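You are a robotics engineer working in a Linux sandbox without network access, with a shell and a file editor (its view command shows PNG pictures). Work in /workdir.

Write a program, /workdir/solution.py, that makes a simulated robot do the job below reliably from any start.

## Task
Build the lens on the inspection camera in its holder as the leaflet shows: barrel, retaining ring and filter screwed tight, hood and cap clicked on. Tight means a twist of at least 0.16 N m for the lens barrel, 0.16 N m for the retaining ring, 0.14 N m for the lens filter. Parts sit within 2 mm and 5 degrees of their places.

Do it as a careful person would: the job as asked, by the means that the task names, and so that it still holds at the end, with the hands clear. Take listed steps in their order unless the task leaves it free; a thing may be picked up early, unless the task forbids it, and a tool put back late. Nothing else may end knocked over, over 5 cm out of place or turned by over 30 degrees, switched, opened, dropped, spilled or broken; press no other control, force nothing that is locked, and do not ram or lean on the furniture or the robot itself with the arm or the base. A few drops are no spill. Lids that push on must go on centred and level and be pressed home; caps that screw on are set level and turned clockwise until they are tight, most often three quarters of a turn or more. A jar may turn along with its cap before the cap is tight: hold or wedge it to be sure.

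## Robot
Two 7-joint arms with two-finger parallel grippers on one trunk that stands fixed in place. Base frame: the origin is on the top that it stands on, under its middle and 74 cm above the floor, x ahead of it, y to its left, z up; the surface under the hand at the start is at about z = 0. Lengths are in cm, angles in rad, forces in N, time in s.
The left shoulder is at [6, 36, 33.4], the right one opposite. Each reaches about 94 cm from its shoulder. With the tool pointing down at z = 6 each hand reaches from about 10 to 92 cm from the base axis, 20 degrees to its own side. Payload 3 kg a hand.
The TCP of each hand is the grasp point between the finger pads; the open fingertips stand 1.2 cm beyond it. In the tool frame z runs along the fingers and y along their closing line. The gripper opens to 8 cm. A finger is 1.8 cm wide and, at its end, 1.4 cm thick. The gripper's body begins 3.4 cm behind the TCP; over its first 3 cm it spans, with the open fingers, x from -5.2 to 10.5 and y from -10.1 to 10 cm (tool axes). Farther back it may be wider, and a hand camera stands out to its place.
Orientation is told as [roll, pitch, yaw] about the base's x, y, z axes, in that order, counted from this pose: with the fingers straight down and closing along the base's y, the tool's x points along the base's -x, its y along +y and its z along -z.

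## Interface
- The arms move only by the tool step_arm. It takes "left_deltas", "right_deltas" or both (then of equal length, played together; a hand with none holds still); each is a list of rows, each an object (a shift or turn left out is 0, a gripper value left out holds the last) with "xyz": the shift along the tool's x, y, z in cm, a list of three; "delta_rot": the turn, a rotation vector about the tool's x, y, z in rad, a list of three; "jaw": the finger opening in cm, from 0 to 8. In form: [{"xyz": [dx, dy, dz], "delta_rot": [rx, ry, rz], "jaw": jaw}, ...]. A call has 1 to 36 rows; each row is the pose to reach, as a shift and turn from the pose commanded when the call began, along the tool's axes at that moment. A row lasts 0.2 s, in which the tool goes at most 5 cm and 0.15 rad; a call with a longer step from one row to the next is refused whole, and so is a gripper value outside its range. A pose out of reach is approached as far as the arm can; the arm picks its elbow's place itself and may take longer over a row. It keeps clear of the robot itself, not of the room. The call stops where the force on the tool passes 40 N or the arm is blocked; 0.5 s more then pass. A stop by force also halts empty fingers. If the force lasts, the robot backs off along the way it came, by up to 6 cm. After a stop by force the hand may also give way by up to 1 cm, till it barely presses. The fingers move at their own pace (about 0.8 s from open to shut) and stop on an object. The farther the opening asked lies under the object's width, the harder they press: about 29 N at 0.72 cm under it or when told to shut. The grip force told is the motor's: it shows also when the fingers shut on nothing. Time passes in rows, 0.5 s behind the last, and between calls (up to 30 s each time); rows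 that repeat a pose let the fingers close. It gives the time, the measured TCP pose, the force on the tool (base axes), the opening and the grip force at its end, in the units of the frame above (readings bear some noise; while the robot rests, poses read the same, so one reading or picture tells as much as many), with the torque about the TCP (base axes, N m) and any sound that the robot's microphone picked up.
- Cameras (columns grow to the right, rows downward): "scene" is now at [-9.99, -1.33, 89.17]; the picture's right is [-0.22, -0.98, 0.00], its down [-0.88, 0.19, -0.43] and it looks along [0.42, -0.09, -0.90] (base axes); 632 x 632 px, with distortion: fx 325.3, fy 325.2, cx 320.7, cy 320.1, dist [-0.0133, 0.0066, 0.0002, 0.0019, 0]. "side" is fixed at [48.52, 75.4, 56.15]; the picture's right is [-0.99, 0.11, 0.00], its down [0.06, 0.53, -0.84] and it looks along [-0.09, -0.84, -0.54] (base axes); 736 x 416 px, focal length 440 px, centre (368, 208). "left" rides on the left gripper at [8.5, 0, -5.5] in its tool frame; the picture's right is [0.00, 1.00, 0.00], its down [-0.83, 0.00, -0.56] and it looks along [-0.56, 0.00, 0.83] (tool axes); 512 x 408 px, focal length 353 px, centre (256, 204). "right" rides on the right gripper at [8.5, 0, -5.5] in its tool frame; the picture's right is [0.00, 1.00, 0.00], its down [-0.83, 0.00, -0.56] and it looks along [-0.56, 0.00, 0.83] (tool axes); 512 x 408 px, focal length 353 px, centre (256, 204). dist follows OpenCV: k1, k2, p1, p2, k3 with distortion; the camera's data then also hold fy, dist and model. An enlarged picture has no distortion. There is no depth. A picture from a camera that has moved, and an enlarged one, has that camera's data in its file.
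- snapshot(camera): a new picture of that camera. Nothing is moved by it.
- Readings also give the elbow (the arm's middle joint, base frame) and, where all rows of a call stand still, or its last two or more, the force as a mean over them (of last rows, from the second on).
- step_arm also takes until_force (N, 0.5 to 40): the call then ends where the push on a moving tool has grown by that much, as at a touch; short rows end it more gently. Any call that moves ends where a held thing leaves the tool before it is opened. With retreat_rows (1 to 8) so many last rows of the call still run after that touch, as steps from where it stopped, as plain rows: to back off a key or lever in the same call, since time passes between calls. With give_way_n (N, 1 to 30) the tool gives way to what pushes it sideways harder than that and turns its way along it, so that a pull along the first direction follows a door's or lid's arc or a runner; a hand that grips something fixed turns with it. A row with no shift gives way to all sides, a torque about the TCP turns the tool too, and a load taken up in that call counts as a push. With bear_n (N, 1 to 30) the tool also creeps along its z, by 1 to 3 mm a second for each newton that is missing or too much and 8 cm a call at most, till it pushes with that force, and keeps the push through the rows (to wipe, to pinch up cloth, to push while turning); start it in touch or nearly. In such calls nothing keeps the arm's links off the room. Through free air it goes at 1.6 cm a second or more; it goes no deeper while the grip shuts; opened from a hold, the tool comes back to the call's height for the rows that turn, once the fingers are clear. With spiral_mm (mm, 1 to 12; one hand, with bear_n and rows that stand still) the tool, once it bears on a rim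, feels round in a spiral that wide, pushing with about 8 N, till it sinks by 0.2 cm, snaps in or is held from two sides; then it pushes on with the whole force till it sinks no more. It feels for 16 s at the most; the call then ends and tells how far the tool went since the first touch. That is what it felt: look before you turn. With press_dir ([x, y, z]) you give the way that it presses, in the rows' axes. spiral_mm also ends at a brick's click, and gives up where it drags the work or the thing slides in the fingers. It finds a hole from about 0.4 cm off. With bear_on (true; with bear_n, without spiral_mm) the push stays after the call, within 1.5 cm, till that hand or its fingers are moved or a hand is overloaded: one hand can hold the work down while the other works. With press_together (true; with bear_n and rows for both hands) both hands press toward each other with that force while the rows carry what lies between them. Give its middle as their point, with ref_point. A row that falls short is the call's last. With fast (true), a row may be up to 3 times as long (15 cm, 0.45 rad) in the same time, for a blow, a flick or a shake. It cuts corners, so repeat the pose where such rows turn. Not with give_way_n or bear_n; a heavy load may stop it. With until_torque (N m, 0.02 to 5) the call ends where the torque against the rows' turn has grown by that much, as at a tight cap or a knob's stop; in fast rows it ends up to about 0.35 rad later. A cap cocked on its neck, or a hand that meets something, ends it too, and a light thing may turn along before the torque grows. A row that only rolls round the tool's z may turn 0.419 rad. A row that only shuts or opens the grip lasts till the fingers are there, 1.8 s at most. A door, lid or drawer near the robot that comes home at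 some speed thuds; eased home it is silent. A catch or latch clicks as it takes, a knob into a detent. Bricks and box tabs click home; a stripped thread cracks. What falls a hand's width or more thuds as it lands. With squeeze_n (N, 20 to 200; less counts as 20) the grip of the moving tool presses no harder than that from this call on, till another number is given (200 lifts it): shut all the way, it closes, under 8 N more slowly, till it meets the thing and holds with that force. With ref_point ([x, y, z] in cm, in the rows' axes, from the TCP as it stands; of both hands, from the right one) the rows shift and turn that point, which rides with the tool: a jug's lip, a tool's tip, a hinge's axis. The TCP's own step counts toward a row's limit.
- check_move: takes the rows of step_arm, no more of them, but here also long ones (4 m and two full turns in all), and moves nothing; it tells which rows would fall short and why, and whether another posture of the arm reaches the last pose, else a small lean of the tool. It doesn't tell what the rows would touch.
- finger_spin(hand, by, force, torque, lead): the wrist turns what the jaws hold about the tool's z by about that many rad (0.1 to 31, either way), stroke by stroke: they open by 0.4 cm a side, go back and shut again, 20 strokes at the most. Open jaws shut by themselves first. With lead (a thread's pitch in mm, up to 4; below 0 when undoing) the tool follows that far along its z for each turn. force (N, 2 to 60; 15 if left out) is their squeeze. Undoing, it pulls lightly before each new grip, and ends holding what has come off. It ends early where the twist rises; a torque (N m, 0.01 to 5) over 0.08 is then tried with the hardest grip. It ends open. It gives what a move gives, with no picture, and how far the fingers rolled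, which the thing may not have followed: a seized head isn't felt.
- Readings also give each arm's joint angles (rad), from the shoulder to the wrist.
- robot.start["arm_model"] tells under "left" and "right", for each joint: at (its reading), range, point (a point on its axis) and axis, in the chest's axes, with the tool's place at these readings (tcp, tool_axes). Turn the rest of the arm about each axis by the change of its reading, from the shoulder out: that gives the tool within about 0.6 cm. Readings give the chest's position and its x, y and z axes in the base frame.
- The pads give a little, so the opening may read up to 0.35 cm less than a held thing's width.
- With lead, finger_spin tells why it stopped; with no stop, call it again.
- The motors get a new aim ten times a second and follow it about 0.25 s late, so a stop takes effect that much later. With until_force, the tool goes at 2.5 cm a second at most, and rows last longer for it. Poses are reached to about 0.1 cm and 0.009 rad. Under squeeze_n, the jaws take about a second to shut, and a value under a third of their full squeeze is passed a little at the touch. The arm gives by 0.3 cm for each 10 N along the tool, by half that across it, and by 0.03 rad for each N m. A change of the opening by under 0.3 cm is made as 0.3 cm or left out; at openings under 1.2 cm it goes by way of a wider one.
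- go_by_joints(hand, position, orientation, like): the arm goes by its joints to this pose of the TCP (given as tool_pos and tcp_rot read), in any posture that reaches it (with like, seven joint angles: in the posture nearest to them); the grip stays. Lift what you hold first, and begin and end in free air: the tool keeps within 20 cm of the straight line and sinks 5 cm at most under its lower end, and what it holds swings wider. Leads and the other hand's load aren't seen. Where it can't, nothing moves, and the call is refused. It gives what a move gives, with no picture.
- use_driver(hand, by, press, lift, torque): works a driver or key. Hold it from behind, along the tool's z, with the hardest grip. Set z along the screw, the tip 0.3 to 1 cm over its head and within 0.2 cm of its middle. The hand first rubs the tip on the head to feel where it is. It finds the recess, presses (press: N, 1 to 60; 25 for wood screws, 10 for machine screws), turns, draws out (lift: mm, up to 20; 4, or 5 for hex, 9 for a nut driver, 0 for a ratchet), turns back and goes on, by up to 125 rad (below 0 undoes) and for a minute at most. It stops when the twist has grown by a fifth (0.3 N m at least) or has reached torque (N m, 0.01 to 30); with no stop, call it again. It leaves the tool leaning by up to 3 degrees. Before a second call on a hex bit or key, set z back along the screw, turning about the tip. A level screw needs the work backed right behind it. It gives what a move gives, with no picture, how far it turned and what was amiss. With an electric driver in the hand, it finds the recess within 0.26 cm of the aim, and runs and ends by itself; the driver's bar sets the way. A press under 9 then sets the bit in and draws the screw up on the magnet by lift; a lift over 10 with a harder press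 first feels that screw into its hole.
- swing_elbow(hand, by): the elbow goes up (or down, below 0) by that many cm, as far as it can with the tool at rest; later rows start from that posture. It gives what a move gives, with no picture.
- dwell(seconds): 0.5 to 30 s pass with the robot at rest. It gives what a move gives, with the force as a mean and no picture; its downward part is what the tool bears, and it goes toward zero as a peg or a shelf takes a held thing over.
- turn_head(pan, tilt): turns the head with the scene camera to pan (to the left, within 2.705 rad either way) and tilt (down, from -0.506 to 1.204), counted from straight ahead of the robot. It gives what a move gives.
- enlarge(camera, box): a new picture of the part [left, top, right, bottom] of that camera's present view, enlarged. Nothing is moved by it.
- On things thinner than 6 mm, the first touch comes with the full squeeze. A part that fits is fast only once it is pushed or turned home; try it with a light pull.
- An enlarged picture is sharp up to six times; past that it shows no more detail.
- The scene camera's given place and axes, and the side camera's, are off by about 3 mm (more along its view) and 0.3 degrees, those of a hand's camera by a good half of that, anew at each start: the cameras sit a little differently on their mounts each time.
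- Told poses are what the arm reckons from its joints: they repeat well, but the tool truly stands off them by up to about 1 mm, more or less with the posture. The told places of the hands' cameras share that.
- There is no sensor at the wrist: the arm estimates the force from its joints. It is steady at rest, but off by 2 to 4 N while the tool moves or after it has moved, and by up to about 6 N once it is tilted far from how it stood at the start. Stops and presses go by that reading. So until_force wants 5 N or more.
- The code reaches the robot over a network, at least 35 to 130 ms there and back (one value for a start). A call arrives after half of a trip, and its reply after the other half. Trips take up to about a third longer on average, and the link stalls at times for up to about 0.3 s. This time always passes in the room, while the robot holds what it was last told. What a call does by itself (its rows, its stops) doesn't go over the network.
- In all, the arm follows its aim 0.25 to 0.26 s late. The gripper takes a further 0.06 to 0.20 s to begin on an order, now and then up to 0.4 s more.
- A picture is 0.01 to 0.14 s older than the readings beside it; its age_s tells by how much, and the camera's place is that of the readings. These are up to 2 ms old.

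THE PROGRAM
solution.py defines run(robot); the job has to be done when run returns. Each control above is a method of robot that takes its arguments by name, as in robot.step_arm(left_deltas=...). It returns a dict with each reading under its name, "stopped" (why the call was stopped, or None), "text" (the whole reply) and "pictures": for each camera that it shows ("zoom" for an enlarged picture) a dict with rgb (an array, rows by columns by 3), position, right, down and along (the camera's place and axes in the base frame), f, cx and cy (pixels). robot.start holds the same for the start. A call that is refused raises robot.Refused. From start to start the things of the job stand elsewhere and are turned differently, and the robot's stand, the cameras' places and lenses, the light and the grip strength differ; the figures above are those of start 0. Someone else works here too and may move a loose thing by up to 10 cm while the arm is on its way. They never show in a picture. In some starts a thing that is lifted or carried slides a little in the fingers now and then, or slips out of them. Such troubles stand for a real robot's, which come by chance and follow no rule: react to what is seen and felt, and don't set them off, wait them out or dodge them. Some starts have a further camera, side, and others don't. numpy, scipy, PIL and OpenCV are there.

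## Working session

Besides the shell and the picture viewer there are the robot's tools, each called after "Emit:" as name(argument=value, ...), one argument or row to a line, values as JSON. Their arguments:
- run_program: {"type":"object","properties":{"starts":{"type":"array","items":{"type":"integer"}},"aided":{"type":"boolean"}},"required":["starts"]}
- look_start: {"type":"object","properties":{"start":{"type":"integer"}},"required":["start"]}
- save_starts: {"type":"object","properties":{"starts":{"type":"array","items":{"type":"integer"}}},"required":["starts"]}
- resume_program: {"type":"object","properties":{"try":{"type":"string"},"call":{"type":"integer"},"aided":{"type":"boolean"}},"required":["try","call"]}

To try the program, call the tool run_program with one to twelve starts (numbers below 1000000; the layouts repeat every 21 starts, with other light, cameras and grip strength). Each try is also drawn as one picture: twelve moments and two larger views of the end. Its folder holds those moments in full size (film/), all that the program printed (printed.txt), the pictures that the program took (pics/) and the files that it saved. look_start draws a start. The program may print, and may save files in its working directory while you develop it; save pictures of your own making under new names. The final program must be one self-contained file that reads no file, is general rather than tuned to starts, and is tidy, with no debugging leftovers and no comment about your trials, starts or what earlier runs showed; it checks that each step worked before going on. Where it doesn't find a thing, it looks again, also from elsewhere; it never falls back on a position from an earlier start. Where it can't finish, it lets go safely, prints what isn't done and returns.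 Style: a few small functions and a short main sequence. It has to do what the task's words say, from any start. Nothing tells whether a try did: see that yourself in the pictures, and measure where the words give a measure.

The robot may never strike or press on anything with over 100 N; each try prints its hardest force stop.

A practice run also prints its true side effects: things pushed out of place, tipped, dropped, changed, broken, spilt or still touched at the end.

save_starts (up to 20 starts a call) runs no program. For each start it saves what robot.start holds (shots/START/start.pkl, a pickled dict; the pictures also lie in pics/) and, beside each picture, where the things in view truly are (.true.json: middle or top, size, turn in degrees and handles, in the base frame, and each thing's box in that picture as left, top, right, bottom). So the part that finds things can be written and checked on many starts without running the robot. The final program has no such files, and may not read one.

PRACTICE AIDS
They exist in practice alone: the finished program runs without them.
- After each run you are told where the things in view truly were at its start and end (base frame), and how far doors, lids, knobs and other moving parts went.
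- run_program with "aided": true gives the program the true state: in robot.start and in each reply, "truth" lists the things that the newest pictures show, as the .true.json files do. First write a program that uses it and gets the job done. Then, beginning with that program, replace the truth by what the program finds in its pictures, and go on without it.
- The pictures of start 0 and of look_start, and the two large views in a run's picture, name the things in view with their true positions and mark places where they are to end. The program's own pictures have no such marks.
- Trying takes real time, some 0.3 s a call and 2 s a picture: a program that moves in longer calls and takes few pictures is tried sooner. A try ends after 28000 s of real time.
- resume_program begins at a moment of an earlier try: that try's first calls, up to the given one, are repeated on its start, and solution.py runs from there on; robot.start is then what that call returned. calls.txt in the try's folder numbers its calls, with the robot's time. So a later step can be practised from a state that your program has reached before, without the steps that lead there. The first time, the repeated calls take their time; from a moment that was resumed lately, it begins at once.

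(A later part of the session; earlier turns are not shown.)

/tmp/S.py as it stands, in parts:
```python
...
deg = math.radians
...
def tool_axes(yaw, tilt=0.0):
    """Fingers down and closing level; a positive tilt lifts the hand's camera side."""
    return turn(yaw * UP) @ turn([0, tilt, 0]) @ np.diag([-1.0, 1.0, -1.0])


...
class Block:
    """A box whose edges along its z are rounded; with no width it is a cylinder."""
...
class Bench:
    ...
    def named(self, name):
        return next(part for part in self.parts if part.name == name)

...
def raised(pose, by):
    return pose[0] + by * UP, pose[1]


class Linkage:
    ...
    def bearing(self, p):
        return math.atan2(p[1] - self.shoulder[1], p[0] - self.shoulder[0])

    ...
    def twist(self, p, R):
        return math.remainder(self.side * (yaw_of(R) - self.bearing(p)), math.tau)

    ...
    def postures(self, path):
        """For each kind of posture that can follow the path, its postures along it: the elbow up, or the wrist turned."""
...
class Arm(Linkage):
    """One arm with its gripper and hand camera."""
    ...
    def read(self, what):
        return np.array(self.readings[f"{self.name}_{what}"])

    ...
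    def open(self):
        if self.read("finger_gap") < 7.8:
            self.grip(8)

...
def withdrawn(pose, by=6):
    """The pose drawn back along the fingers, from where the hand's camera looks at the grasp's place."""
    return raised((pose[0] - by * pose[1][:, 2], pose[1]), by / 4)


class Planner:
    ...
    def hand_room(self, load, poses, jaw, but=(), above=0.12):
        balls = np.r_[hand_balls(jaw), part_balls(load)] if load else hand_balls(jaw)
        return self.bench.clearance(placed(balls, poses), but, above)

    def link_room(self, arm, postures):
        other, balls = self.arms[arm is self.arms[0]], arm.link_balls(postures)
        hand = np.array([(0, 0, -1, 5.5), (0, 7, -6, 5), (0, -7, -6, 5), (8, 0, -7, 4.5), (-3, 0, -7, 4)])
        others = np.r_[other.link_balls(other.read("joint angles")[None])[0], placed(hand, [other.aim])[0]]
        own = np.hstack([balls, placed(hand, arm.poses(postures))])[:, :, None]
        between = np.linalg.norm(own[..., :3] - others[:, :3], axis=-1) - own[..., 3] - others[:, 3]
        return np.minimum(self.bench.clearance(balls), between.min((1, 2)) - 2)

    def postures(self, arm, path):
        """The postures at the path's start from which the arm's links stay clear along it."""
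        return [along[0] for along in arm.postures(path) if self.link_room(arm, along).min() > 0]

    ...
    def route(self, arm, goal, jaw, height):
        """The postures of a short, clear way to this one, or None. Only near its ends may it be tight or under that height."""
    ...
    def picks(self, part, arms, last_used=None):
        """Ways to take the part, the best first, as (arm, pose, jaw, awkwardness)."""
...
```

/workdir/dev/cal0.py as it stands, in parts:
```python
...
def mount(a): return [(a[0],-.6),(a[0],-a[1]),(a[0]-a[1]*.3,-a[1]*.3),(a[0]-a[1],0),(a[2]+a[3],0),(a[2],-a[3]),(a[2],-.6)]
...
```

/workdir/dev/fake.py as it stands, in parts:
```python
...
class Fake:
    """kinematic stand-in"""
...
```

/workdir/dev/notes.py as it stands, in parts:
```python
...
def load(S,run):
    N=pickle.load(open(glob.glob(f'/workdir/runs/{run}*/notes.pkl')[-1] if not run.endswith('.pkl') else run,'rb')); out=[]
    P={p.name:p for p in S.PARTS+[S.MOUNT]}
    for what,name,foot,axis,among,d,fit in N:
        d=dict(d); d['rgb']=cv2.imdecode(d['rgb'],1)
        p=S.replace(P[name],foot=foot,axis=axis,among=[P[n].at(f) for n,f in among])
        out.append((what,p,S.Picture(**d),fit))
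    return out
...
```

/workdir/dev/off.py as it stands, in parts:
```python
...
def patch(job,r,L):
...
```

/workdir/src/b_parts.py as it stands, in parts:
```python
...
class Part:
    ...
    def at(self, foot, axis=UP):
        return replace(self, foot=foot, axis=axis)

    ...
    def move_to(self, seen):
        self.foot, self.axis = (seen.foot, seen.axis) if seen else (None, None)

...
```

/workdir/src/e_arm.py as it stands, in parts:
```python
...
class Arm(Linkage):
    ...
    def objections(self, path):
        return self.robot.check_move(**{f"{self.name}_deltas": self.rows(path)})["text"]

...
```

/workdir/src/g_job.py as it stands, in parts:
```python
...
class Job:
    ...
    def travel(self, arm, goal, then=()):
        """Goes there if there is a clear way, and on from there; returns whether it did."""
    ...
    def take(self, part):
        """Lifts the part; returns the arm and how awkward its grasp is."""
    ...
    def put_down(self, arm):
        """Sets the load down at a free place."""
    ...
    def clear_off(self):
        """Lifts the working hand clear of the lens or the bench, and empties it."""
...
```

```bash
cd /workdir && sed -n '/STATE 7/,/STATE 8/p' runs/044_start31/log.txt | cut -c1-200 | uniq | head -130
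```

```text
STATE 7 call 673 clock 888.0
take lens barrel right twist -1.43 z [-0.48 -0.51 -0.71] jaw 6.18 awkward 3.62 [ 22.53 -47.55   2.15]
  [57] inspect lens barrel 0.64 [ 0.02 -0.08  0.  ] [ 0.92  0.38 -0.04] | true [20.6, -48.3] [-0.3, 4.8] 93 seen [ 20.58 -48.36] 2.43
  [58] inspect lens barrel 0.62 [-0.    0.01  0.  ] [ 0.92  0.38 -0.04] | true [20.6, -48.3] [-0.3, 4.8] 93 seen [ 20.58 -48.35] 2.43
  down [-0.01 -0.    0.01]
  gap 3.94 23.3
  [59] held lens barrel 0.46 [ 0.05 -0.01  0.32] [ 1.42 -0.29 -1.5 ] | free 0.59 [ 0.06 -0.03  0.44] [ 0.67  0.26 -0.73] gap 3.94 | true [20.9, -49.3] [1.5, 7.7] 92 seen [ 20.91 -49.29] 4.75
  [60] held lens barrel 0.61 [-0.05  0.02 -0.04] [ 0.02 -0.13 -0.02] | free 0.62 [-0.05  0.02 -0.05] [-0.06 -0.14  0.06] gap 3.94 | true [30.0, -53.9] [2.0, 10.2] 1 seen [ 29.91 -53.99] 2.03
put down 1.05 [-0.09 -0.72 -0.69] [ 30.02 -53.83   6.47] axis [0. 0. 1.] fall 0
   ! 701 step_arm stopped in row 8 (right hand): touch
  set [-0.02 -0.03  0.09]
take lens barrel right twist 0.4 z [ 0.09 -0.15 -0.98] jaw 6.18 awkward 3.35 [ 30.   -54.     7.19]
  [61] inspect lens barrel 0.67 [0.03 0.03 0.  ] [0. 0. 1.] | true [30.0, -53.9] [0.0, 8.2] 0 seen [ 30.03 -53.97] 0.0
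  [62] inspect lens barrel 0.63 [-0.01  0.02  0.  ] [0. 0. 1.] | true [30.0, -53.9] [0.0, 8.2] 0 seen [ 30.02 -53.94] 0.0
  down [-0.01  0.04  0.03]
  gap 4.05 23.6
  [63] held lens barrel 0.56 [ 0.    0.02 -0.02] [ 0.34  0.   -0.06] | free 0.57 [ 0.01  0.02 -0.03] [ 0.4  -0.02 -0.07] gap 4.05 | true [30.0, -53.8] [2.5, 10.7] 0 seen [ 29.96 -53.9 ] 2.52
  [64] held lens barrel 0.6 [-0.01  0.01  0.  ] [ 0.13 -0.09 -0.02] | free 0.61 [-0.01  0.01 -0.  ] [ 0.14 -0.1  -0.02] gap 4.05 | true [31.9, -54.0] [2.1, 10.3] 0 seen [ 31.93 -54.02] 2.08
put down 0.52 [ 0.07 -0.15 -0.99] [ 32.01 -54.01   7.2 ] axis [-0.  0.  1.] fall 0
   ! 727 step_arm stopped in row 8 (right hand): touch
  set [0.03 0.02 0.01]
take lens barrel right twist 0.44 z [ 0.09 -0.15 -0.98] jaw 6.18 awkward 3.35 [ 32.   -54.     7.19]
  [65] inspect lens barrel 0.68 [-0.01  0.03  0.  ] [0. 0. 1.] | true [32.0, -53.9] [0.0, 8.2] 0 seen [ 31.99 -53.97] 0.0
  [66] inspect lens barrel 0.64 [ 0.02 -0.02  0.  ] [0. 0. 1.] | true [32.0, -53.9] [0.0, 8.2] 0 seen [ 32.01 -53.99] 0.0
  down [-0.04 -0.01  0.02]
  gap 4.07 23.5
  [67] held lens barrel 0.56 [-0.01 -0.04  0.  ] [ 0.44  0.09 -0.08] | free 0.58 [-0.01 -0.04  0.  ] [ 0.45  0.09 -0.08] gap 4.07 | true [32.0, -53.9] [2.4, 10.7] 0 seen [ 31.97 -53.99] 2.45
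  [68] held lens barrel 0.59 [ 0.   -0.   -0.04] [-0.04  0.03  0.01] | free 0.6 [ 0.01 -0.01 -0.05] [ 0.01  0.08 -0.  ] gap 4.07 | true [31.9, -53.9] [2.0, 10.3] 0 seen [ 31.9 -54. ] 2.04
put down 0.52 [ 0.07 -0.15 -0.99] [ 32.03 -54.03   7.27] axis [-0. -0.  1.] fall 0
  set [-0.04 -0.05  0.05]
take lens barrel right twist 0.44 z [ 0.09 -0.15 -0.98] jaw 6.18 awkward 3.35 [ 32.   -54.     7.19]
  [69] inspect lens barrel 0.68 [0.   0.03 0.  ] [0. 0. 1.] | true [32.0, -53.9] [0.0, 8.2] 0 seen [ 32.   -53.97] 0.0
  [70] inspect lens barrel 0.67 [ 0.01 -0.05  0.  ] [0. 0. 1.] | true [32.0, -53.9] [0.0, 8.2] 0 seen [ 32.02 -54.02] 0.0
  down [-0.05 -0.04  0.04]
  gap 4.07 23.6
  [71] held lens barrel 0.54 [ 0.01  0.08 -0.04] [ 0.38 -0.41 -0.06] | free 0.57 [ 0.02  0.08 -0.06] [ 0.48 -0.41 -0.08] gap 4.07 | true [32.0, -53.9] [2.5, 10.7] 1 seen [ 32.   -53.93] 2.49
  [72] held lens barrel 0.59 [ 0.02 -0.04 -0.01] [ 0.09  0.15 -0.02] | free 0.6 [ 0.03 -0.05 -0.02] [ 0.15  0.17 -0.03] gap 4.07 | true [31.9, -53.9] [2.0, 10.3] 1 seen [ 31.88 -53.96] 2.03
put down 0.52 [ 0.07 -0.15 -0.99] [ 32.05 -54.1    7.17] axis [-0.  0.  1.] fall 0
   ! 911 step_arm stopped in row 8 (right hand): touch
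  set [0.   0.04 0.05]
take lens barrel right twist 0.44 z [ 0.09 -0.15 -0.98] jaw 6.18 awkward 3.35 [ 32.   -54.     7.19]
  [73] inspect lens barrel 0.67 [0.02 0.04 0.  ] [0. 0. 1.] | true [32.0, -53.9] [0.0, 8.2] 0 seen [ 32.02 -53.96] 0.0
  [74] inspect lens barrel 0.67 [-0.01 -0.02  0.  ] [0. 0. 1.] | true [32.0, -53.9] [0.0, 8.2] 0 seen [ 32.01 -53.98] 0.0
  down [-0.04 -0.03 -0.  ]
  gap 4.07 23.4
  [75] held lens barrel 0.56 [-0.01  0.02 -0.02] [ 0.43 -0.15 -0.07] | free 0.57 [-0.01  0.01 -0.03] [ 0.47 -0.11 -0.08] gap 4.07 | true [32.0, -53.9] [2.5, 10.7] 0 seen [ 31.99 -53.98] 2.51
  [76] held lens barrel 0.6 [-0.02  0.03  0.01] [ 0.   -0.06 -0.  ] | free 0.6 [-0.02  0.02  0.01] [ 0.03 -0.04 -0.  ] gap 4.07 | true [32.0, -53.9] [2.1, 10.3] 0 seen [ 31.94 -54.03] 2.07
put down 0.52 [ 0.07 -0.15 -0.99] [ 32.   -54.04   7.17] axis [ 0. -0.  1.] fall 0
   ! 1003 step_arm stopped in row 8 (right hand): touch
  set [-0.02 -0.03  0.03]
take lens barrel right twist 0.44 z [ 0.09 -0.15 -0.98] jaw 6.18 awkward 3.35 [ 32.   -54.     7.19]
  [77] inspect lens barrel 0.69 [-0.04  0.    0.  ] [0. 0. 1.] | true [32.0, -53.9] [0.0, 8.2] 0 seen [ 31.96 -54.  ] 0.0
  [78] inspect lens barrel 0.64 [-0.    0.03  0.  ] [0. 0. 1.] | true [32.0, -53.9] [0.0, 8.2] 0 seen [ 31.96 -53.97] 0.0
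  down [-0.01 -0.02  0.  ]
  gap 4.0 23.3
  [79] held lens barrel 0.59 [-0.03  0.03 -0.01] [ 0.44  0.08 -0.08] | free 0.62 [-0.03  0.03 -0.01] [ 0.46  0.07 -0.08] gap 4.0 | true [31.9, -54.0] [2.5, 10.7] 0 seen [ 31.92 -54.  ] 2.5
  [80] held lens barrel 0.57 [-0.02 -0.02  0.06] [-0.01 -0.05  0.  ] | free 0.58 [-0.02 -0.02  0.06] [-0.01 -0.05  0.  ] gap 4.0 | true [31.9, -54.0] [2.0, 10.2] 1 seen [ 31.92 -54.03] 2.01
put down 0.52 [ 0.07 -0.15 -0.99] [ 32.01 -54.01   7.24] axis [-0. -0.  1.] fall 0
   ! 1095 step_arm stopped in row 8 (right hand): touch
  set [-0.03 -0.02 -0.04]
TROUBLE 1097 Trouble('the lens barrel cannot be taken from above')
take lens barrel right twist 0.44 z [ 0.09 -0.15 -0.98] jaw 6.18 awkward 3.35 [ 32.   -54.     7.19]
  [81] inspect lens barrel 0.68 [-0.02  0.03  0.  ] [0. 0. 1.] | true [32.0, -53.9] [0.0, 8.2] 0 seen [ 31.98 -53.97] 0.0
  [82] inspect lens barrel 0.65 [-0.01  0.03  0.  ] [0. 0. 1.] | true [32.0, -53.9] [0.0, 8.2] 0 seen [ 31.97 -53.95] 0.0
  down [-0.05 -0.01 -0.01]
  gap 3.96 22.9
  [83] held lens barrel 0.61 [ 0.03 -0.01 -0.02] [ 0.42  0.05 -0.07] | free 0.62 [ 0.03 -0.01 -0.02] [ 0.44  0.03 -0.07] gap 3.96 | true [32.0, -53.9] [2.5, 10.7] 0 seen [ 31.95 -53.97] 2.5
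  [84] held lens barrel 0.61 [-0.04  0.01  0.  ] [-0.03  0.07  0.  ] | free 0.63 [-0.04  0.01 -0.  ] [0.   0.08 0.  ] gap 3.96 | true [32.0, -53.9] [2.0, 10.3] 1 seen [ 31.95 -54.02] 2.08
put down 0.52 [ 0.07 -0.15 -0.99] [ 31.99 -54.01   7.16] axis [0. 0. 1.] fall 0
   ! 1184 step_arm stopped in row 8 (right hand): touch
  set [ 0.02 -0.02  0.02]
take lens barrel right twist 0.44 z [ 0.09 -0.15 -0.98] jaw 6.18 awkward 3.35 [ 32.   -54.     7.19]
  [85] inspect lens barrel 0.69 [-0.01 -0.02  0.  ] [0. 0. 1.] | true [32.0, -53.9] [0.0, 8.2] 0 seen [ 31.99 -54.02] 0.0
  [86] inspect lens barrel 0.63 [0.   0.02 0.  ] [0. 0. 1.] | true [32.0, -53.9] [0.0, 8.2] 0 seen [ 31.99 -54.  ] 0.0
  down [-0.08  0.    0.05]
  gap 4.0 23.4
  [87] held lens barrel 0.6 [ 0.03 -0.02  0.01] [ 0.59 -0.01 -0.1 ] | free 0.6 [ 0.03 -0.02  0.  ] [ 0.62 -0.02 -0.11] gap 4.0 | true [31.9, -53.9] [2.5, 10.7] 0 seen [ 31.92 -53.97] 2.52
  [88] held lens barrel 0.55 [-0.01  0.05 -0.04] [-0.   -0.03  0.  ] | free 0.57 [-0.01  0.05 -0.05] [ 0.03 -0.02 -0.  ] gap 4.0 | true [32.0, -53.9] [2.0, 10.3] 0 seen [ 31.96 -53.98] 2.03
put down 0.52 [ 0.07 -0.15 -0.99] [ 32.   -54.07   7.23] axis [-0. -0.  1.] fall 0
  set [-0.   -0.04  0.03]
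take lens barrel right twist 0.44 z [ 0.09 -0.15 -0.98] jaw 6.18 awkward 3.35 [ 32.   -54.     7.19]
  [89] inspect lens barrel 0.67 [-0.02 -0.07  0.  ] [0. 0. 1.] | true [32.0, -54.0] [0.0, 8.2] 0 seen [ 31.98 -54.07] 0.0
  [90] inspect lens barrel 0.64 [-0.01  0.01  0.  ] [0. 0. 1.] | true [32.0, -54.0] [0.0, 8.2] 0 seen [ 31.97 -54.06] 0.0
  down [-0.04  0.01 -0.04]
  gap 4.07 22.9
  [91] held lens barrel 0.6 [-0.02 -0.02  0.02] [ 0.44  0.17 -0.08] | free 0.61 [-0.02 -0.02  0.01] [ 0.53  0.15 -0.09] gap 4.07 | true [31.9, -54.0] [2.5, 10.7] 0 seen [ 31.93 -54.09] 2.52
  [92] held lens barrel 0.58 [ 0.04  0.03 -0.02] [ 0.09 -0.01 -0.01] | free 0.6 [ 0.04  0.03 -0.02] [ 0.11 -0.01 -0.02] gap 4.07 | true [31.9, -53.9] [2.0, 10.3] 0 seen [ 31.93 -53.92] 2.04
put down 0.52 [ 0.07 -0.15 -0.99] [ 32.02 -54.07   7.16] axis [ 0. -0.  1.] fall 0
  set [0.03 0.01 0.04]
take lens barrel right twist 0.44 z [ 0.09 -0.15 -0.98] jaw 6.18 awkward 3.35 [ 32.   -54.     7.19]
  [93] inspect lens barrel 0.68 [-0.   -0.03  0.  ] [0. 0. 1.] | true [32.0, -53.9] [0.0, 8.2] 0 seen [ 32.   -54.03] 0.0
  [94] inspect lens barrel 0.65 [ 0.01 -0.01  0.  ] [0. 0. 1.] | true [32.0, -53.9] [0.0, 8.2] 0 seen [ 32.01 -54.04] 0.0
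  down [-0.04 -0.05 -0.05]
  gap 4.07 23.2
  [95] held lens barrel 0.57 [-0.02  0.03 -0.03] [ 0.48 -0.04 -0.08] | free 0.6 [-0.01  0.02 -0.04] [ 0.52  0.03 -0.09] gap 4.07 | true [31.9, -53.9] [2.4, 10.7] 0 seen [ 31.9  -54.02] 2.46
  [96] held lens barrel 0.57 [ 0.03 -0.02 -0.02] [ 0.01 -0.01 -0.  ] | free 0.58 [ 0.04 -0.02 -0.02] [ 0.05  0.01 -0.01] gap 4.07 | true [31.9, -53.9] [2.0, 10.2] 0 seen [ 31.93 -53.96] 2.03
put down 0.52 [ 0.07 -0.15 -0.99] [ 32.04 -54.09   7.21] axis [-0.  0.  1.] fall 0
   ! 1451 step_arm stopped in row 8 (right hand): touch
  set [-0.   -0.01  0.03]
take lens barrel right twist 0.44 z [ 0.09 -0.15 -0.98] jaw 6.18 awkward 3.35 [ 32.   -54.     7.19]
  [97] inspect lens barrel 0.68 [ 0.01 -0.07  0.  ] [0. 0. 1.] | true [32.0, -54.0] [0.0, 8.2] 0 seen [ 32.01 -54.07] 0.0
  [98] inspect lens barrel 0.64 [-0.02  0.03  0.  ] [0. 0. 1.] | true [32.0, -54.0] [0.0, 8.2] 0 seen [ 31.99 -54.05] 0.0
  down [-0.04  0.02 -0.03]
  gap 4.07 23.2
  [99] held lens barrel 0.57 [-0.02  0.04 -0.01] [ 0.55 -0.29 -0.09] | free 0.6 [-0.02  0.04 -0.02] [ 0.62 -0.31 -0.1 ] gap 4.07 | true [32.0, -54.0] [2.5, 10.7] 0 seen [ 32.   -54.01] 2.52
  [100] held lens barrel 0.56 [-0.   -0.01  0.01] [-0.07  0.01  0.01] | free 0.56 [-0.   -0.01  0.01] [-0.07  0.01  0.01] gap 4.07 | true [32.0, -53.9] [2.0, 10.3] 1 seen [ 31.93 -54.01] 2.05
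put down 0.52 [ 0.07 -0.15 -0.99] [ 32.01 -54.     7.13] axis [ 0. -0.  1.] fall 0
  set [-0.  0. -0.]
take lens barrel right twist 0.44 z [ 0.09 -0.15 -0.98] jaw 6.18 awkward 3.35 [ 32.   -54.     7.19]
  [101] inspect lens barrel 0.67 [-0.03 -0.02  0.  ] [0. 0. 1.] | true [32.0, -53.9] [0.0, 8.2] 0 seen [ 31.97 -54.02] 0.0
  [102] inspect lens barrel 0.65 [0.02 0.02 0.  ] [0. 0. 1.] | true [32.0, -53.9] [0.0, 8.2] 0 seen [ 31.99 -54.01] 0.0
  down [-0.    0.01 -0.01]
  gap 4.05 23.3
  [103] held lens barrel 0.58 [-0.03 -0.03  0.01] [ 0.51 -0.01 -0.09] | free 0.61 [-0.03 -0.04  0.  ] [ 0.54  0.01 -0.09] gap 4.05 | true [32.0, -54.0] [2.5, 10.7] 0 seen [ 31.95 -54.04] 2.51
  [104] held lens barrel 0.6 [0.01 0.03 0.01] [-0.06  0.03  0.01] | free 0.61 [0.   0.04 0.01] [-0.04 -0.03  0.01] gap 4.05 | true [32.0, -53.9] [2.0, 10.3] 1 seen [ 31.95 -54.01] 2.04
put down 0.52 [ 0.07 -0.15 -0.99] [ 31.98 -54.02   7.21] axis [ 0. -0.  1.] fall 0
   ! 1629 step_arm stopped in row 8 (right hand): touch
  set [-0.01  0.04 -0.01]
TROUBLE 1631 Trouble('the lens barrel cannot be taken from above')
take lens barrel right twist -2.18 z [-0.   -0.34 -0.94] jaw 6.18 awkward 3.7 [ 32.   -54.     7.29]
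  [105] inspect lens barrel 0.77 [-0.09  0.13  0.  ] [0. 0. 1.] | true [32.0, -53.9] [0.0, 8.2] 0 seen [ 31.91 -53.87] 0.0
  [106] inspect lens barrel 0.76 [ 0.03 -0.03  0.  ] [0. 0. 1.] | true [32.0, -53.9] [0.0, 8.2] 0 seen [ 31.94 -53.9 ] 0.0
  down [-0.07 -0.    0.01]
  gap 3.98 23.3
  [107] held lens barrel 0.72 [-0.03  0.03  0.08] [ 0.03 -0.23  0.01] | free 0.72 [-0.04  0.03  0.11] [-0.07 -0.23 -0.02] gap 3.98 | true [31.9, -53.9] [2.5, 10.7] 0 seen [ 31.86 -53.89] 2.43
  refused [ 50.8  -49.22  11.07] [-0.73  0.2   0.49  2.55  1.29  0.21  0.  ]
  [108] held lens barrel 0.7 [-0.04 -0.03 -0.03] [0.05 0.24 0.02] | free 0.71 [-0.04 -0.03 -0.04] [0.06 0.24 0.02] gap 3.98 | true [50.0, -42.0] [2.1, 10.3] 0 seen [ 49.91 -42.05] 2.0
put down 1.57 [ 0.05  0.34 -0.94] [ 50.01 -41.94   7.35] axis [-0. -0.  1.] fall 0
   ! 1762 step_arm stopped in row 8 (right hand): touch
  set [ 0.    0.   -0.06]
```

View /workdir/runs/044_start29/film.png

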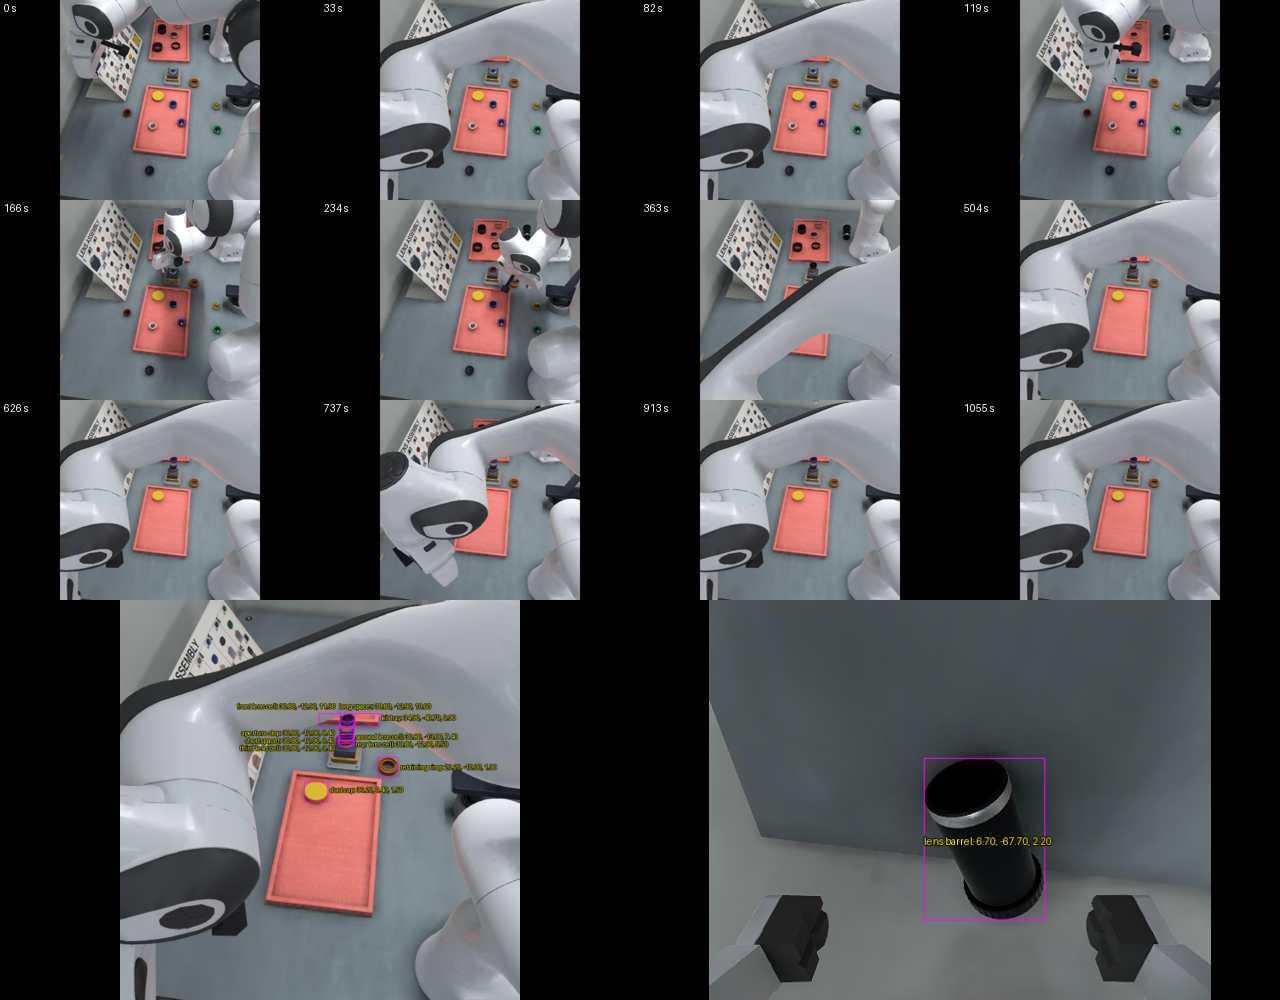

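```bash
cd /workdir && sed -n '725,822p' runs/044_start31/calls.txt | awk '{printf "%s %s %s; ", $1,$2,$4} END{print ""}' | sed 's/check_move/cm/g'; cat dev/off.py; python3 - <<'EOF'
import pickle,numpy as np
np.set_printoptions(precision=2,suppress=True,linewidth=200)
for r,t in (('044_start31',7),('044_start29','end')):
    st=pickle.load(open(f'/workdir/runs/{r}/state_{t}.pkl','rb'))
    print(r,st['limits'],st['chest']); print(st['readings']['right_joint angles'],st['readings']['right_tool_pos'],st['readings']['right_tcp_rot'],st['readings']['right_elbow'])
    for t in st['trays']: print(t[0],t[2])
print(np.array(st['model']['right']['range']).T); print(np.array(st['model']['right']['point'])); print(np.array(st['model']['right']['axis'])); print(st['model']['right']['at'])
EOF
```

```text
725 961.3 enlarge; 726 967.5 step_arm; 727 969.9 step_arm; 728 970.9 step_arm; 729 972.4 step_arm; 730 972.9 cm; 731 973.0 cm; 732 973.0 cm; 733 976.5 cm; 734 976.5 cm; 735 976.6 cm; 736 980.6 cm; 737 980.6 cm; 738 980.7 cm; 739 984.9 cm; 740 985.0 cm; 741 985.0 cm; 742 987.8 cm; 743 987.8 cm; 744 987.9 cm; 745 990.7 cm; 746 990.8 cm; 747 990.9 cm; 748 993.7 cm; 749 993.7 cm; 750 993.8 cm; 751 997.2 cm; 752 997.3 cm; 753 997.4 cm; 754 1001.1 cm; 755 1001.1 cm; 756 1001.2 cm; 757 1004.9 cm; 758 1004.9 cm; 759 1005.0 cm; 760 1009.6 cm; 761 1009.6 cm; 762 1009.7 cm; 763 1012.5 cm; 764 1012.5 cm; 765 1012.6 cm; 766 1015.3 cm; 767 1015.3 cm; 768 1015.4 cm; 769 1018.5 cm; 770 1018.6 cm; 771 1018.6 cm; 772 1021.8 cm; 773 1021.8 cm; 774 1021.8 cm; 775 1024.6 cm; 776 1024.7 cm; 777 1024.7 cm; 778 1027.6 cm; 779 1027.7 cm; 780 1027.7 cm; 781 1030.8 cm; 782 1030.8 cm; 783 1030.9 cm; 784 1035.0 cm; 785 1035.0 cm; 786 1035.1 cm; 787 1039.5 cm; 788 1039.5 cm; 789 1039.5 cm; 790 1043.7 cm; 791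 1043.8 cm; 792 1043.8 cm; 793 1047.6 cm; 794 1047.6 cm; 795 1047.7 cm; 796 1050.5 cm; 797 1050.6 cm; 798 1050.6 cm; 799 1054.3 cm; 800 1054.4 cm; 801 1054.5 cm; 802 1055.7 go_by_joints; 803 1055.7 cm; 804 1056.9 step_arm; 805 1056.9 enlarge; 806 1057.9 step_arm; 807 1058.0 enlarge; 808 1060.4 step_arm; 809 1062.2 step_arm; 810 1063.2 step_arm; 811 1063.2 enlarge; 812 1068.2 cm; 813 1068.3 cm; 814 1068.3 cm; 815 1069.5 go_by_joints; 816 1069.5 cm; 817 1069.5 enlarge; 818 1075.8 step_arm; 819 1077.9 step_arm; 820 1079.5 step_arm; 821 1081.1 step_arm; 822 1081.5 cm; 
# whole job offline: kinematics + planning only
from lay import *
S=src(); S.note=lambda *a:None
import itertools
def patch(job,r,L):
    S.log=lambda *a:L.append(a)
    J=S.Job
    J.inspect=lambda s,arm,part,pose:pose
    J.examine=lambda s,arm:None
    J.find_entry=lambda s,arm:np.r_[arm.mount[:2],s.bench.lens_height()]
    J.look_at_seat=lambda s,arm,part:(part,True)
    S.Arm.holds=lambda s,fully=False:True
    def spin(s,**k):
        return {'fingers rolled':13,'stopped':'torque asked'}
    S.Arm.spin=spin
    oc=S.Job.__dict__.get('_click') or S.Job.click; S.Job._click=oc
    def click(s,arm,part): arm.snapped=True; return oc(s,arm,part)
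    S.Job.click=click
    def locate(s): raise RuntimeError('locate')
    J.locate=locate
def play(n,r,job):
    L=[]; r.n=0; r.t=0; patch(job,r,L); t0=time.time(); msg=''
    try:
        while job.bench.loose(): job.persist(job.build_next)
        job.persist(job.park)
    except (S.Trouble,RuntimeError) as e: msg=f'FAIL {e} {job.bench.loose()[0].name if job.bench.loose() else ""}'
    takes=[a for a in L if a[0]=='take']
    print(n,msg or 'ok','calls',r.n,'sim',round(r.t),'cpu',round(time.time()-t0),'mount',job.bench.mount.foot[:2],'extra takes',[(a[1],round(float(a[10]),1)) for i,a in enumerate(takes) if any(b[1]==a[1] for b in takes[i+1:])],set(str(a[2]) for a in L if a[0]=='TROUBLE'),flush=True)
    return L
if __name__=='__main__':
    S.log=lambda *a:None
    for n,r,job in layouts(S,[int(v) for v in sys.argv[1:]]):
        L=play(n,r,job)
        if os.environ.get('V'):
            for a in L:
                if not a[0].startswith('  '): print('   ',*a)
044_start31 [-62.9  55.9] [0.01, 0.0, 33.41]
[0.906, 0.021, 0.021, 2.684, 0.009, 0.438, -0.009] [30.87, -2.85, 12.85] [0.003, 0.0, 0.927] [11.4, -28.89, 64.79]
[ 32.09 -27.31   0.  ] (np.float64(17.409026567761888), np.float64(10.39268671098811), 1.7)
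[31.77 21.09  0.  ] (np.float64(16.387321012327636), np.float64(10.361988745486194), 1.7)
044_start29 [-73.15  45.65] [0.01, -0.02, 33.41]
[-0.267, 0.166, -1.679, 2.871, -2.049, -0.258, 1.559] [4.54, -62.85, 10.12] [-0.028, -0.174, -1.409] [7.99, -45.1, 64.7]
[ 34.79 -40.83   0.  ] (np.float64(10.420082860282474), np.float64(17.417324950063026), 1.7)
[31.9 10.9  0. ] (np.float64(16.40000972006219), np.float64(10.39703625575066), 1.7)
[[-2.86 -1.73 -2.86  0.1  -2.86 -0.58 -3.65]
 [ 2.86  1.73  2.86  3.04  2.86  3.12  2.08]]
[[  6.   -36.     0.  ]
 [  6.   -36.     0.  ]
 [ -1.06 -34.72  30.78]
 [  6.85 -36.11  32.65]
 [ 42.91 -42.46  18.42]
 [ 42.91 -42.46  18.42]
 [ 51.58 -43.99   7.72]]
[[ 0.    0.    1.  ]
 [ 0.18  0.98  0.  ]
 [-0.22  0.04  0.97]
 [ 0.17  0.98 -0.  ]
 [ 0.82 -0.15 -0.55]
 [ 0.17  0.98  0.  ]
 [ 0.    0.   -1.  ]]
[-0.17925, -0.22899, 0.00559, 2.3822, 0.00157, 0.98803, -0.17488]
```

```bash
cd /workdir && cat dev/lay.py; cat dev/data.py | head -40
```

```text
# cache of layouts (bench furniture + true parts)
from fake import *
def layouts(S,which=None):
    fn='/workdir/dev/lay.pkl'; L=pickle.load(open(fn,'rb')) if os.path.exists(fn) else {}
    for f in sorted(glob.glob('/workdir/runs/01[3-9]_*/D.pkl'))+['/workdir/runs/012_start13/D.pkl']:
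        n=int(f.split('start')[1].split('/')[0])%21
        if n in L: continue
        T,W,Z,_=pickle.load(open(f,'rb')); b=S.Bench(); b.learn([S.Picture(**w) for _,w in W])
        m=max((b.guess(b.mount,s,S.Picture(**z),3) for _,s,z in Z),key=lambda q:q[1])[0]; P=[]
        for p in b.parts:
            t=T[p.name]; c=np.array(t['centre'])
            if 'barrel' in p.name:
                G=[b.guess(p,s,S.Picture(**z),4) for _,s,z in Z if S.apart(s,c)<5] or [b.guess(p,c,S.Picture(**w),1) for _,w in W if S.Picture(**w).shows(c)]
                g=max(G,key=lambda q:q[1])[0]; P.append((g.foot,g.axis))
            else: P.append((np.r_[c[:2],t['foot_top_z'][0]],S.UP))
        tb=lambda B:[(t.middle,t.axes,t.half,t.rounding) for t in B]
        L[n]=dict(mount=m.foot,parts=P,trays=tb(b.trays),leaflet=tb(b.leaflet),limits=b.limits); pickle.dump(L,open(fn,'wb'))
    for n in sorted(L):
        if which and n not in which: continue
        st=L[n]; r=Fake(n,S); job=S.Job(r); b=job.bench
        for p,(f_,a) in zip(b.parts,st['parts']): p.foot,p.axis=f_,a
        b.mount.foot,b.mount.axis=st['mount'],S.UP; b.trays=[S.Block(*t) for t in st['trays']]; b.leaflet=[S.Block(*t) for t in st['leaflet']]; b.limits=st['limits']
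        for a in job.arms: job.park(a); a.mount=b.mount.top
        yield n,r,job
import sys,pickle,glob,os,time
sys.path.insert(0,'/workdir/dev'); from mont import mont
import numpy as np
np.set_printoptions(precision=2,suppress=True,linewidth=170)
def src(*names):
    import types
    m=types.ModuleType('S'); sys.modules['S']=m
    code=''.join(open(f).read() for f in sorted(glob.glob('/workdir/src/*.py')) if not names or os.path.basename(f)[0] in names)
    open('/tmp/S.py','w').write(code); exec(compile(code,'/tmp/S.py','exec'),m.__dict__); return m
def surveys(S,pat='*'):
    for f in sorted(glob.glob(f'/workdir/runs/{pat}/D.pkl')):
        D=pickle.load(open(f,'rb'))
        if len(D)!=4: continue
        yield f.split('/')[-2],D[0],[S.Picture(*[w[k] for k in('position','axes','f','centre','rgb')]) for _,w in D[1]]
def dots(pic,P,im=None,col=(0,255,0),k=1):
    import cv2
    if im is None: im=cv2.resize((255*(pic.rgb[:,:,::-1]/255.)**.7).astype('u1'),None,fx=k,fy=k,interpolation=cv2.INTER_CUBIC)
    for u,v in pic.project(np.array(P))*k:
        if 0<=u<im.shape[1] and 0<=v<im.shape[0]: im[int(v),max(0,int(u)-1):int(u)+1]=col
    return im
```

```bash
cd /workdir && cat dev/fake.py; cat > dev/st.py <<'EOF'
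# a job on the fake robot from a saved state
from fake import *
def state(S,f,n=0):
    st=pickle.load(open(f,'rb')); r=Fake(n,S)
    r.start={**r.start,'arm_model':st['model'],'chest position':st['chest'],**st['readings']}
    job=S.Job(r); b=job.bench
    for p,(f_,a) in zip(b.parts,st['parts']): p.foot,p.axis=f_,a
    b.mount.foot,b.mount.axis,b.mount.patch=st['mount'],S.UP,None; b.built=b.parts[:st['built']]; b.trays=[S.Block(*t) for t in st['trays']]; b.leaflet=[S.Block(*t) for t in st['leaflet']]; b.limits=st['limits']
    for a,(e,m,o,aim,load) in zip(job.arms,st['arms']):
        a.mount=m
        if a.name==st['active']: job.active=a
    return r,job,st
EOF
```

```text
from data import *
from scipy.spatial.transform import Rotation
class Fake:
    """kinematic stand-in"""
    def __init__(s,n,S=None):
        s.start=pickle.load(open(f'/workdir/shots/{n}/start.pkl','rb')); s.S=S; s.R=dict(s.start); s.t=0
        if S: s.arms={k:S.Arm(s,k,s.R) for k in('left','right')}
    def set(s,name,p,R,j):
        s.R[name+'_tool_pos']=np.array(p); s.R[name+'_tcp_rot']=Rotation.from_matrix(R@s.S.tool_axes(0).T).as_euler('xyz'); s.R[name+'_joint angles']=np.array(j)
    def reply(s): return {**{k:v for k,v in s.R.items() if k.startswith(('left_','right_'))},'stopped':None,'text':''}
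    def step_arm(s,**k):
        for name in('left','right'):
            if name+'_deltas' in k:
                a=s.arms[name]; p,R=a.pose(); j=a.read('joint angles')[None]
                for r in k[name+'_deltas']:
                    if 'jaw' in r: s.R[name+'_finger_gap']=r['jaw']
                    q=(p+R@r['xyz'],R@s.S.turn(r['delta_rot'])); j=a.solve(*q,j); s.t+=0.2
                    if np.isnan(j[0,0]): break
                    s.set(name,*q,j[0])
        s.t+=.5; s.n+=1
        return s.reply()
    n=0
    class Refused(Exception): pass
    def check_move(s,**k): return {'text':''}
    def go_by_joints(s,hand,position,orientation,like):
        s.t+=1+abs(np.array(like)-s.R[hand+'_joint angles']).max()*1.25; s.n+=1
        s.R[hand+'_joint angles']=np.array(like); s.R[hand+'_tool_pos']=np.array(position); s.R[hand+'_tcp_rot']=np.array(orientation); return s.reply()
```

```bash
cd /workdir && cat > dev/st.py <<'EOF'
# a job on the fake robot from a saved state
from fake import *
def state(S,f,n=0):
    st=pickle.load(open(f,'rb')); r=Fake(n)
    r.start={**r.start,'arm_model':st['model'],'chest position':st['chest'],**st['readings']}; r.R=dict(r.start); r.S=S
    r.arms={k:S.Arm(r,k,r.R) for k in('left','right')}
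    job=S.Job(r); b=job.bench
    for p,(f_,a) in zip(b.parts,st['parts']): p.foot,p.axis=f_,a
    b.mount.foot,b.mount.axis,b.mount.patch=st['mount'],S.UP,None; b.built=b.parts[:st['built']]; b.trays=[S.Block(*t) for t in st['trays']]; b.leaflet=[S.Block(*t) for t in st['leaflet']]; b.limits=st['limits']
    for a,(e,m,o,aim,load) in zip(job.arms,st['arms']):
        a.mount=m
        if a.name==st['active']: job.active=a
    return r,job,st
EOF
cat > dev/t37.py <<'EOF'
from st import *
import off
S=off.S; L=[]
r,job,st=state(S,'/workdir/runs/044_start31/state_7.pkl'); off.patch(job,r,L); S.log=lambda *a:print(*a)
b=job.bench; part=b.named('lens barrel'); job.clear_off()
job.put_down(job.take(part)[0]); arm=job.arms[1]; P=job.planner
print('now',arm.aim[0],arm.read('joint angles'),'room',P.hand_room(None,[arm.aim],8),P.link_room(arm,arm.read('joint angles')[None]))
for a,pose,jaw,awk in P.picks(part,job.arms,job.active)[:12]:
    goal=S.withdrawn(pose); ps=P.postures(a,[goal,S.raised(pose,3),pose])
    print(a.name,round(a.twist(*pose),2),jaw,awk,'room',P.hand_room(None,[goal],8),[(q,P.link_room(a,q[None]),P.route(a,q,8,1) is not None) for q in ps])
EOF
python3 dev/t37.py
```

```text
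take lens barrel right twist -1.4255935505243094 z [-0.48 -0.51 -0.71] jaw 6.18 awkward 3.624532925199433 [ 22.53 -47.55   2.15]Traceback (most recent call last):
  File "/workdir/dev/t37.py", line 6, in <module>
    job.put_down(job.take(part)[0]); arm=job.arms[1]; P=job.planner
                 ~~~~~~~~^^^^^^
  File "/tmp/S.py", line 1320, in take
    arm.go([raised(pose, above)], jaw=jaw)
    ~~~~~~^^^^^^^^^^^^^^^^^^^^^^^^^^^^^^^^
  File "/tmp/S.py", line 859, in go
    raise Trouble(f"the {self.name} hand did not arrive: {stopped or 'out of reach'}")
S.Trouble: the right hand did not arrive: out of reach
```

```bash
cd /workdir && cat > dev/t37.py <<'EOF'
from st import *
import off
S=off.S; L=[]
r,job,st=state(S,'/workdir/runs/044_start31/state_7.pkl'); off.patch(job,r,L); S.log=lambda *a:print(*a)
b=job.bench; part=b.named('lens barrel'); job.clear_off(); arm=job.arms[1]; P=job.planner
part.move_to(part.at(np.array([32,-54,0.])))
print(job.travel(arm,S.withdrawn((np.array([32,-54,7.2]),S.tool_axes(arm.bearing([32,-54])-0.52,S.deg(10))))))
print('now',arm.aim[0],arm.aim[1][:,2],arm.read('joint angles'),'room',P.hand_room(None,[arm.aim],8),P.link_room(arm,arm.read('joint angles')[None]))
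for a,pose,jaw,awk in P.picks(part,job.arms,job.active)[:30]:
    goal=S.withdrawn(pose); ps=P.postures(a,[goal,S.raised(pose,3),pose])
    print(a.name,round(a.twist(*pose),2),jaw,awk,'room',P.hand_room(None,[goal],8),[(q,P.link_room(a,q[None]),P.route(a,q,8,1) is not None) for q in ps])
EOF
python3 dev/t37.py
```

```text
False
now [30.87 -2.85 16.2 ] [-0.  0. -1.] [ 0.91 -0.08  0.02  2.68  0.01  0.54 -0.01] room [2.] [2.]
right 0.44 6.18 0.0 room [1.08] [(array([-0.61, -0.31,  0.  ,  2.99, -0.  ,  0.47,  0.44]), array([2.]), True), (array([-0.61, -0.31,  0.  ,  2.99, -0.  ,  0.46,  0.44]), array([2.]), True), (array([-0.61, -0.31,  0.  ,  2.99,  0.  ,  0.46,  0.44]), array([2.]), True)]
right 0.62 6.18 0.0 room [2.] [(array([-0.61, -0.31,  0.  ,  2.99, -0.  ,  0.47,  0.62]), array([2.]), True), (array([-0.61, -0.31,  0.  ,  2.99, -0.  ,  0.46,  0.62]), array([2.]), True), (array([-0.61, -0.31,  0.  ,  2.99,  0.  ,  0.46,  0.61]), array([2.]), True)]
right 0.79 6.18 0.0 room [2.] [(array([-0.61, -0.31,  0.  ,  2.99, -0.  ,  0.47,  0.79]), array([2.]), True), (array([-0.61, -0.31,  0.  ,  2.99, -0.  ,  0.46,  0.79]), array([2.]), True), (array([-0.61, -0.31,  0.  ,  2.99,  0.  ,  0.46,  0.79]), array([2.]), True)]
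right 0.97 6.18 0.0 room [2.] [(array([-0.61, -0.31,  0.  ,  2.99, -0.  ,  0.47,  0.97]), array([2.]), True), (array([-0.61, -0.31,  0.  ,  2.99, -0.  ,  0.46,  0.97]), array([2.]), True)]
right 1.14 6.18 0.0 room [2.] [(array([-0.61, -0.31,  0.  ,  2.99, -0.  ,  0.47,  1.14]), array([2.]), True), (array([-0.61, -0.31,  0.  ,  2.99, -0.  ,  0.46,  1.14]), array([2.]), True)]
right 1.31 6.18 0.0 room [2.] [(array([-0.61, -0.31,  0.  ,  2.99, -0.  ,  0.47,  1.31]), array([2.]), True), (array([-0.61, -0.31,  0.  ,  2.99, -0.  ,  0.46,  1.32]), array([2.]), True)]
right 1.49 6.18 0.0 room [1.08] [(array([-0.61, -0.31,  0.  ,  2.99, -0.  ,  0.47,  1.49]), array([2.]), True), (array([-0.61, -0.31,  0.  ,  2.99, -0.  ,  0.46,  1.49]), array([2.]), True)]
right 0.44 5.48 0.0 room [1.08] [(array([-0.61, -0.31,  0.  ,  2.99, -0.  ,  0.47,  0.44]), array([2.]), True), (array([-0.61, -0.31,  0.  ,  2.99, -0.  ,  0.46,  0.44]), array([2.]), True), (array([-0.61, -0.31,  0.  ,  2.99,  0.  ,  0.46,  0.44]), array([2.]), True)]
right 0.62 5.48 0.0 room [2.] [(array([-0.61, -0.31,  0.  ,  2.99, -0.  ,  0.47,  0.62]), array([2.]), True), (array([-0.61, -0.31,  0.  ,  2.99, -0.  ,  0.46,  0.62]), array([2.]), True), (array([-0.61, -0.31,  0.  ,  2.99,  0.  ,  0.46,  0.61]), array([2.]), True)]
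right 0.79 5.48 0.0 room [2.] [(array([-0.61, -0.31,  0.  ,  2.99, -0.  ,  0.47,  0.79]), array([2.]), True), (array([-0.61, -0.31,  0.  ,  2.99, -0.  ,  0.46,  0.79]), array([2.]), True), (array([-0.61, -0.31,  0.  ,  2.99,  0.  ,  0.46,  0.79]), array([2.]), True)]
right 0.97 5.48 0.0 room [2.] [(array([-0.61, -0.31,  0.  ,  2.99, -0.  ,  0.47,  0.97]), array([2.]), True), (array([-0.61, -0.31,  0.  ,  2.99, -0.  ,  0.46,  0.97]), array([2.]), True)]
right 1.14 5.48 0.0 room [2.] [(array([-0.61, -0.31,  0.  ,  2.99, -0.  ,  0.47,  1.14]), array([2.]), True), (array([-0.61, -0.31,  0.  ,  2.99, -0.  ,  0.46,  1.14]), array([2.]), True)]
right 1.31 5.48 0.0 room [2.] [(array([-0.61, -0.31,  0.  ,  2.99, -0.  ,  0.47,  1.31]), array([2.]), True), (array([-0.61, -0.31,  0.  ,  2.99, -0.  ,  0.46,  1.32]), array([2.]), True)]
right 1.49 5.48 0.0 room [1.08] [(array([-0.61, -0.31,  0.  ,  2.99, -0.  ,  0.47,  1.49]), array([2.]), True), (array([-0.61, -0.31,  0.  ,  2.99, -0.  ,  0.46,  1.49]), array([2.]), True)]
right 0.99 8 0.0 room [2.] [(array([-0.58, -0.28,  0.  ,  2.96, -0.  ,  0.47,  0.99]), array([2.]), True), (array([-0.58, -0.28,  0.  ,  2.96, -0.  ,  0.46,  0.99]), array([2.]), True)]
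right 1.16 8 0.0 room [2.] [(array([-0.59, -0.28,  0.  ,  2.96, -0.  ,  0.47,  1.16]), array([2.]), True), (array([-0.59, -0.27,  0.  ,  2.95, -0.  ,  0.46,  1.16]), array([2.]), True)]
right 1.32 8 0.0 room [1.99] [(array([-0.6 , -0.28,  0.  ,  2.95, -0.  ,  0.47,  1.32]), array([2.]), True), (array([-0.6 , -0.27,  0.  ,  2.95, -0.  ,  0.46,  1.33]), array([2.]), True)]
right 0.58 8 0.0 room [1.99] []
right 0.48 8 0.0 room [1.71] [(array([-0.57, -0.3 ,  0.  ,  2.97, -0.  ,  0.47,  0.48]), array([2.]), True), (array([-0.57, -0.29,  0.  ,  2.97, -0.  ,  0.46,  0.48]), array([2.]), True), (array([-0.57, -0.29,  0.  ,  2.97,  0.  ,  0.46,  0.48]), array([2.]), True)]
right 0.76 8 0.0 room [2.] []
right 0.65 8 0.0 room [2.] [(array([-0.57, -0.29,  0.  ,  2.97, -0.  ,  0.47,  0.65]), array([2.]), True), (array([-0.57, -0.29,  0.  ,  2.96, -0.  ,  0.46,  0.65]), array([2.]), True), (array([-0.57, -0.29,  0.  ,  2.96,  0.  ,  0.46,  0.65]), array([2.]), True)]
right 0.94 8 0.0 room [2.] []
right 0.82 8 0.0 room [2.] [(array([-0.58, -0.29,  0.  ,  2.96, -0.  ,  0.47,  0.82]), array([2.]), True), (array([-0.58, -0.28,  0.  ,  2.96, -0.  ,  0.46,  0.82]), array([2.]), True), (array([-0.58, -0.28,  0.  ,  2.96,  0.  ,  0.46,  0.82]), array([2.]), True)]
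right 1.12 8 0.0 room [2.] []
right 1.3 8 0.0 room [2.] []
right 1.49 8 0.0 room [1.71] []
right 0.3 8 0.0 room [0.77] [(array([-0.57, -0.3 ,  0.  ,  2.98, -0.  ,  0.47,  0.3 ]), array([2.]), True), (array([-0.57, -0.3 ,  0.  ,  2.98, -0.  ,  0.46,  0.31]), array([2.]), True), (array([-0.57, -0.3 ,  0.  ,  2.98,  0.  ,  0.46,  0.3 ]), array([2.]), True)]
right 1.49 8 0.0 room [0.45] [(array([-0.6 , -0.28,  0.  ,  2.95, -0.  ,  0.47,  1.49]), array([2.]), True), (array([-0.6 , -0.27,  0.  ,  2.95, -0.  ,  0.46,  1.49]), array([2.]), True)]
right 0.79 6.18 3.349065850398866 room [0.72] []
right 0.62 6.18 3.349065850398866 room [-0.09] []
```

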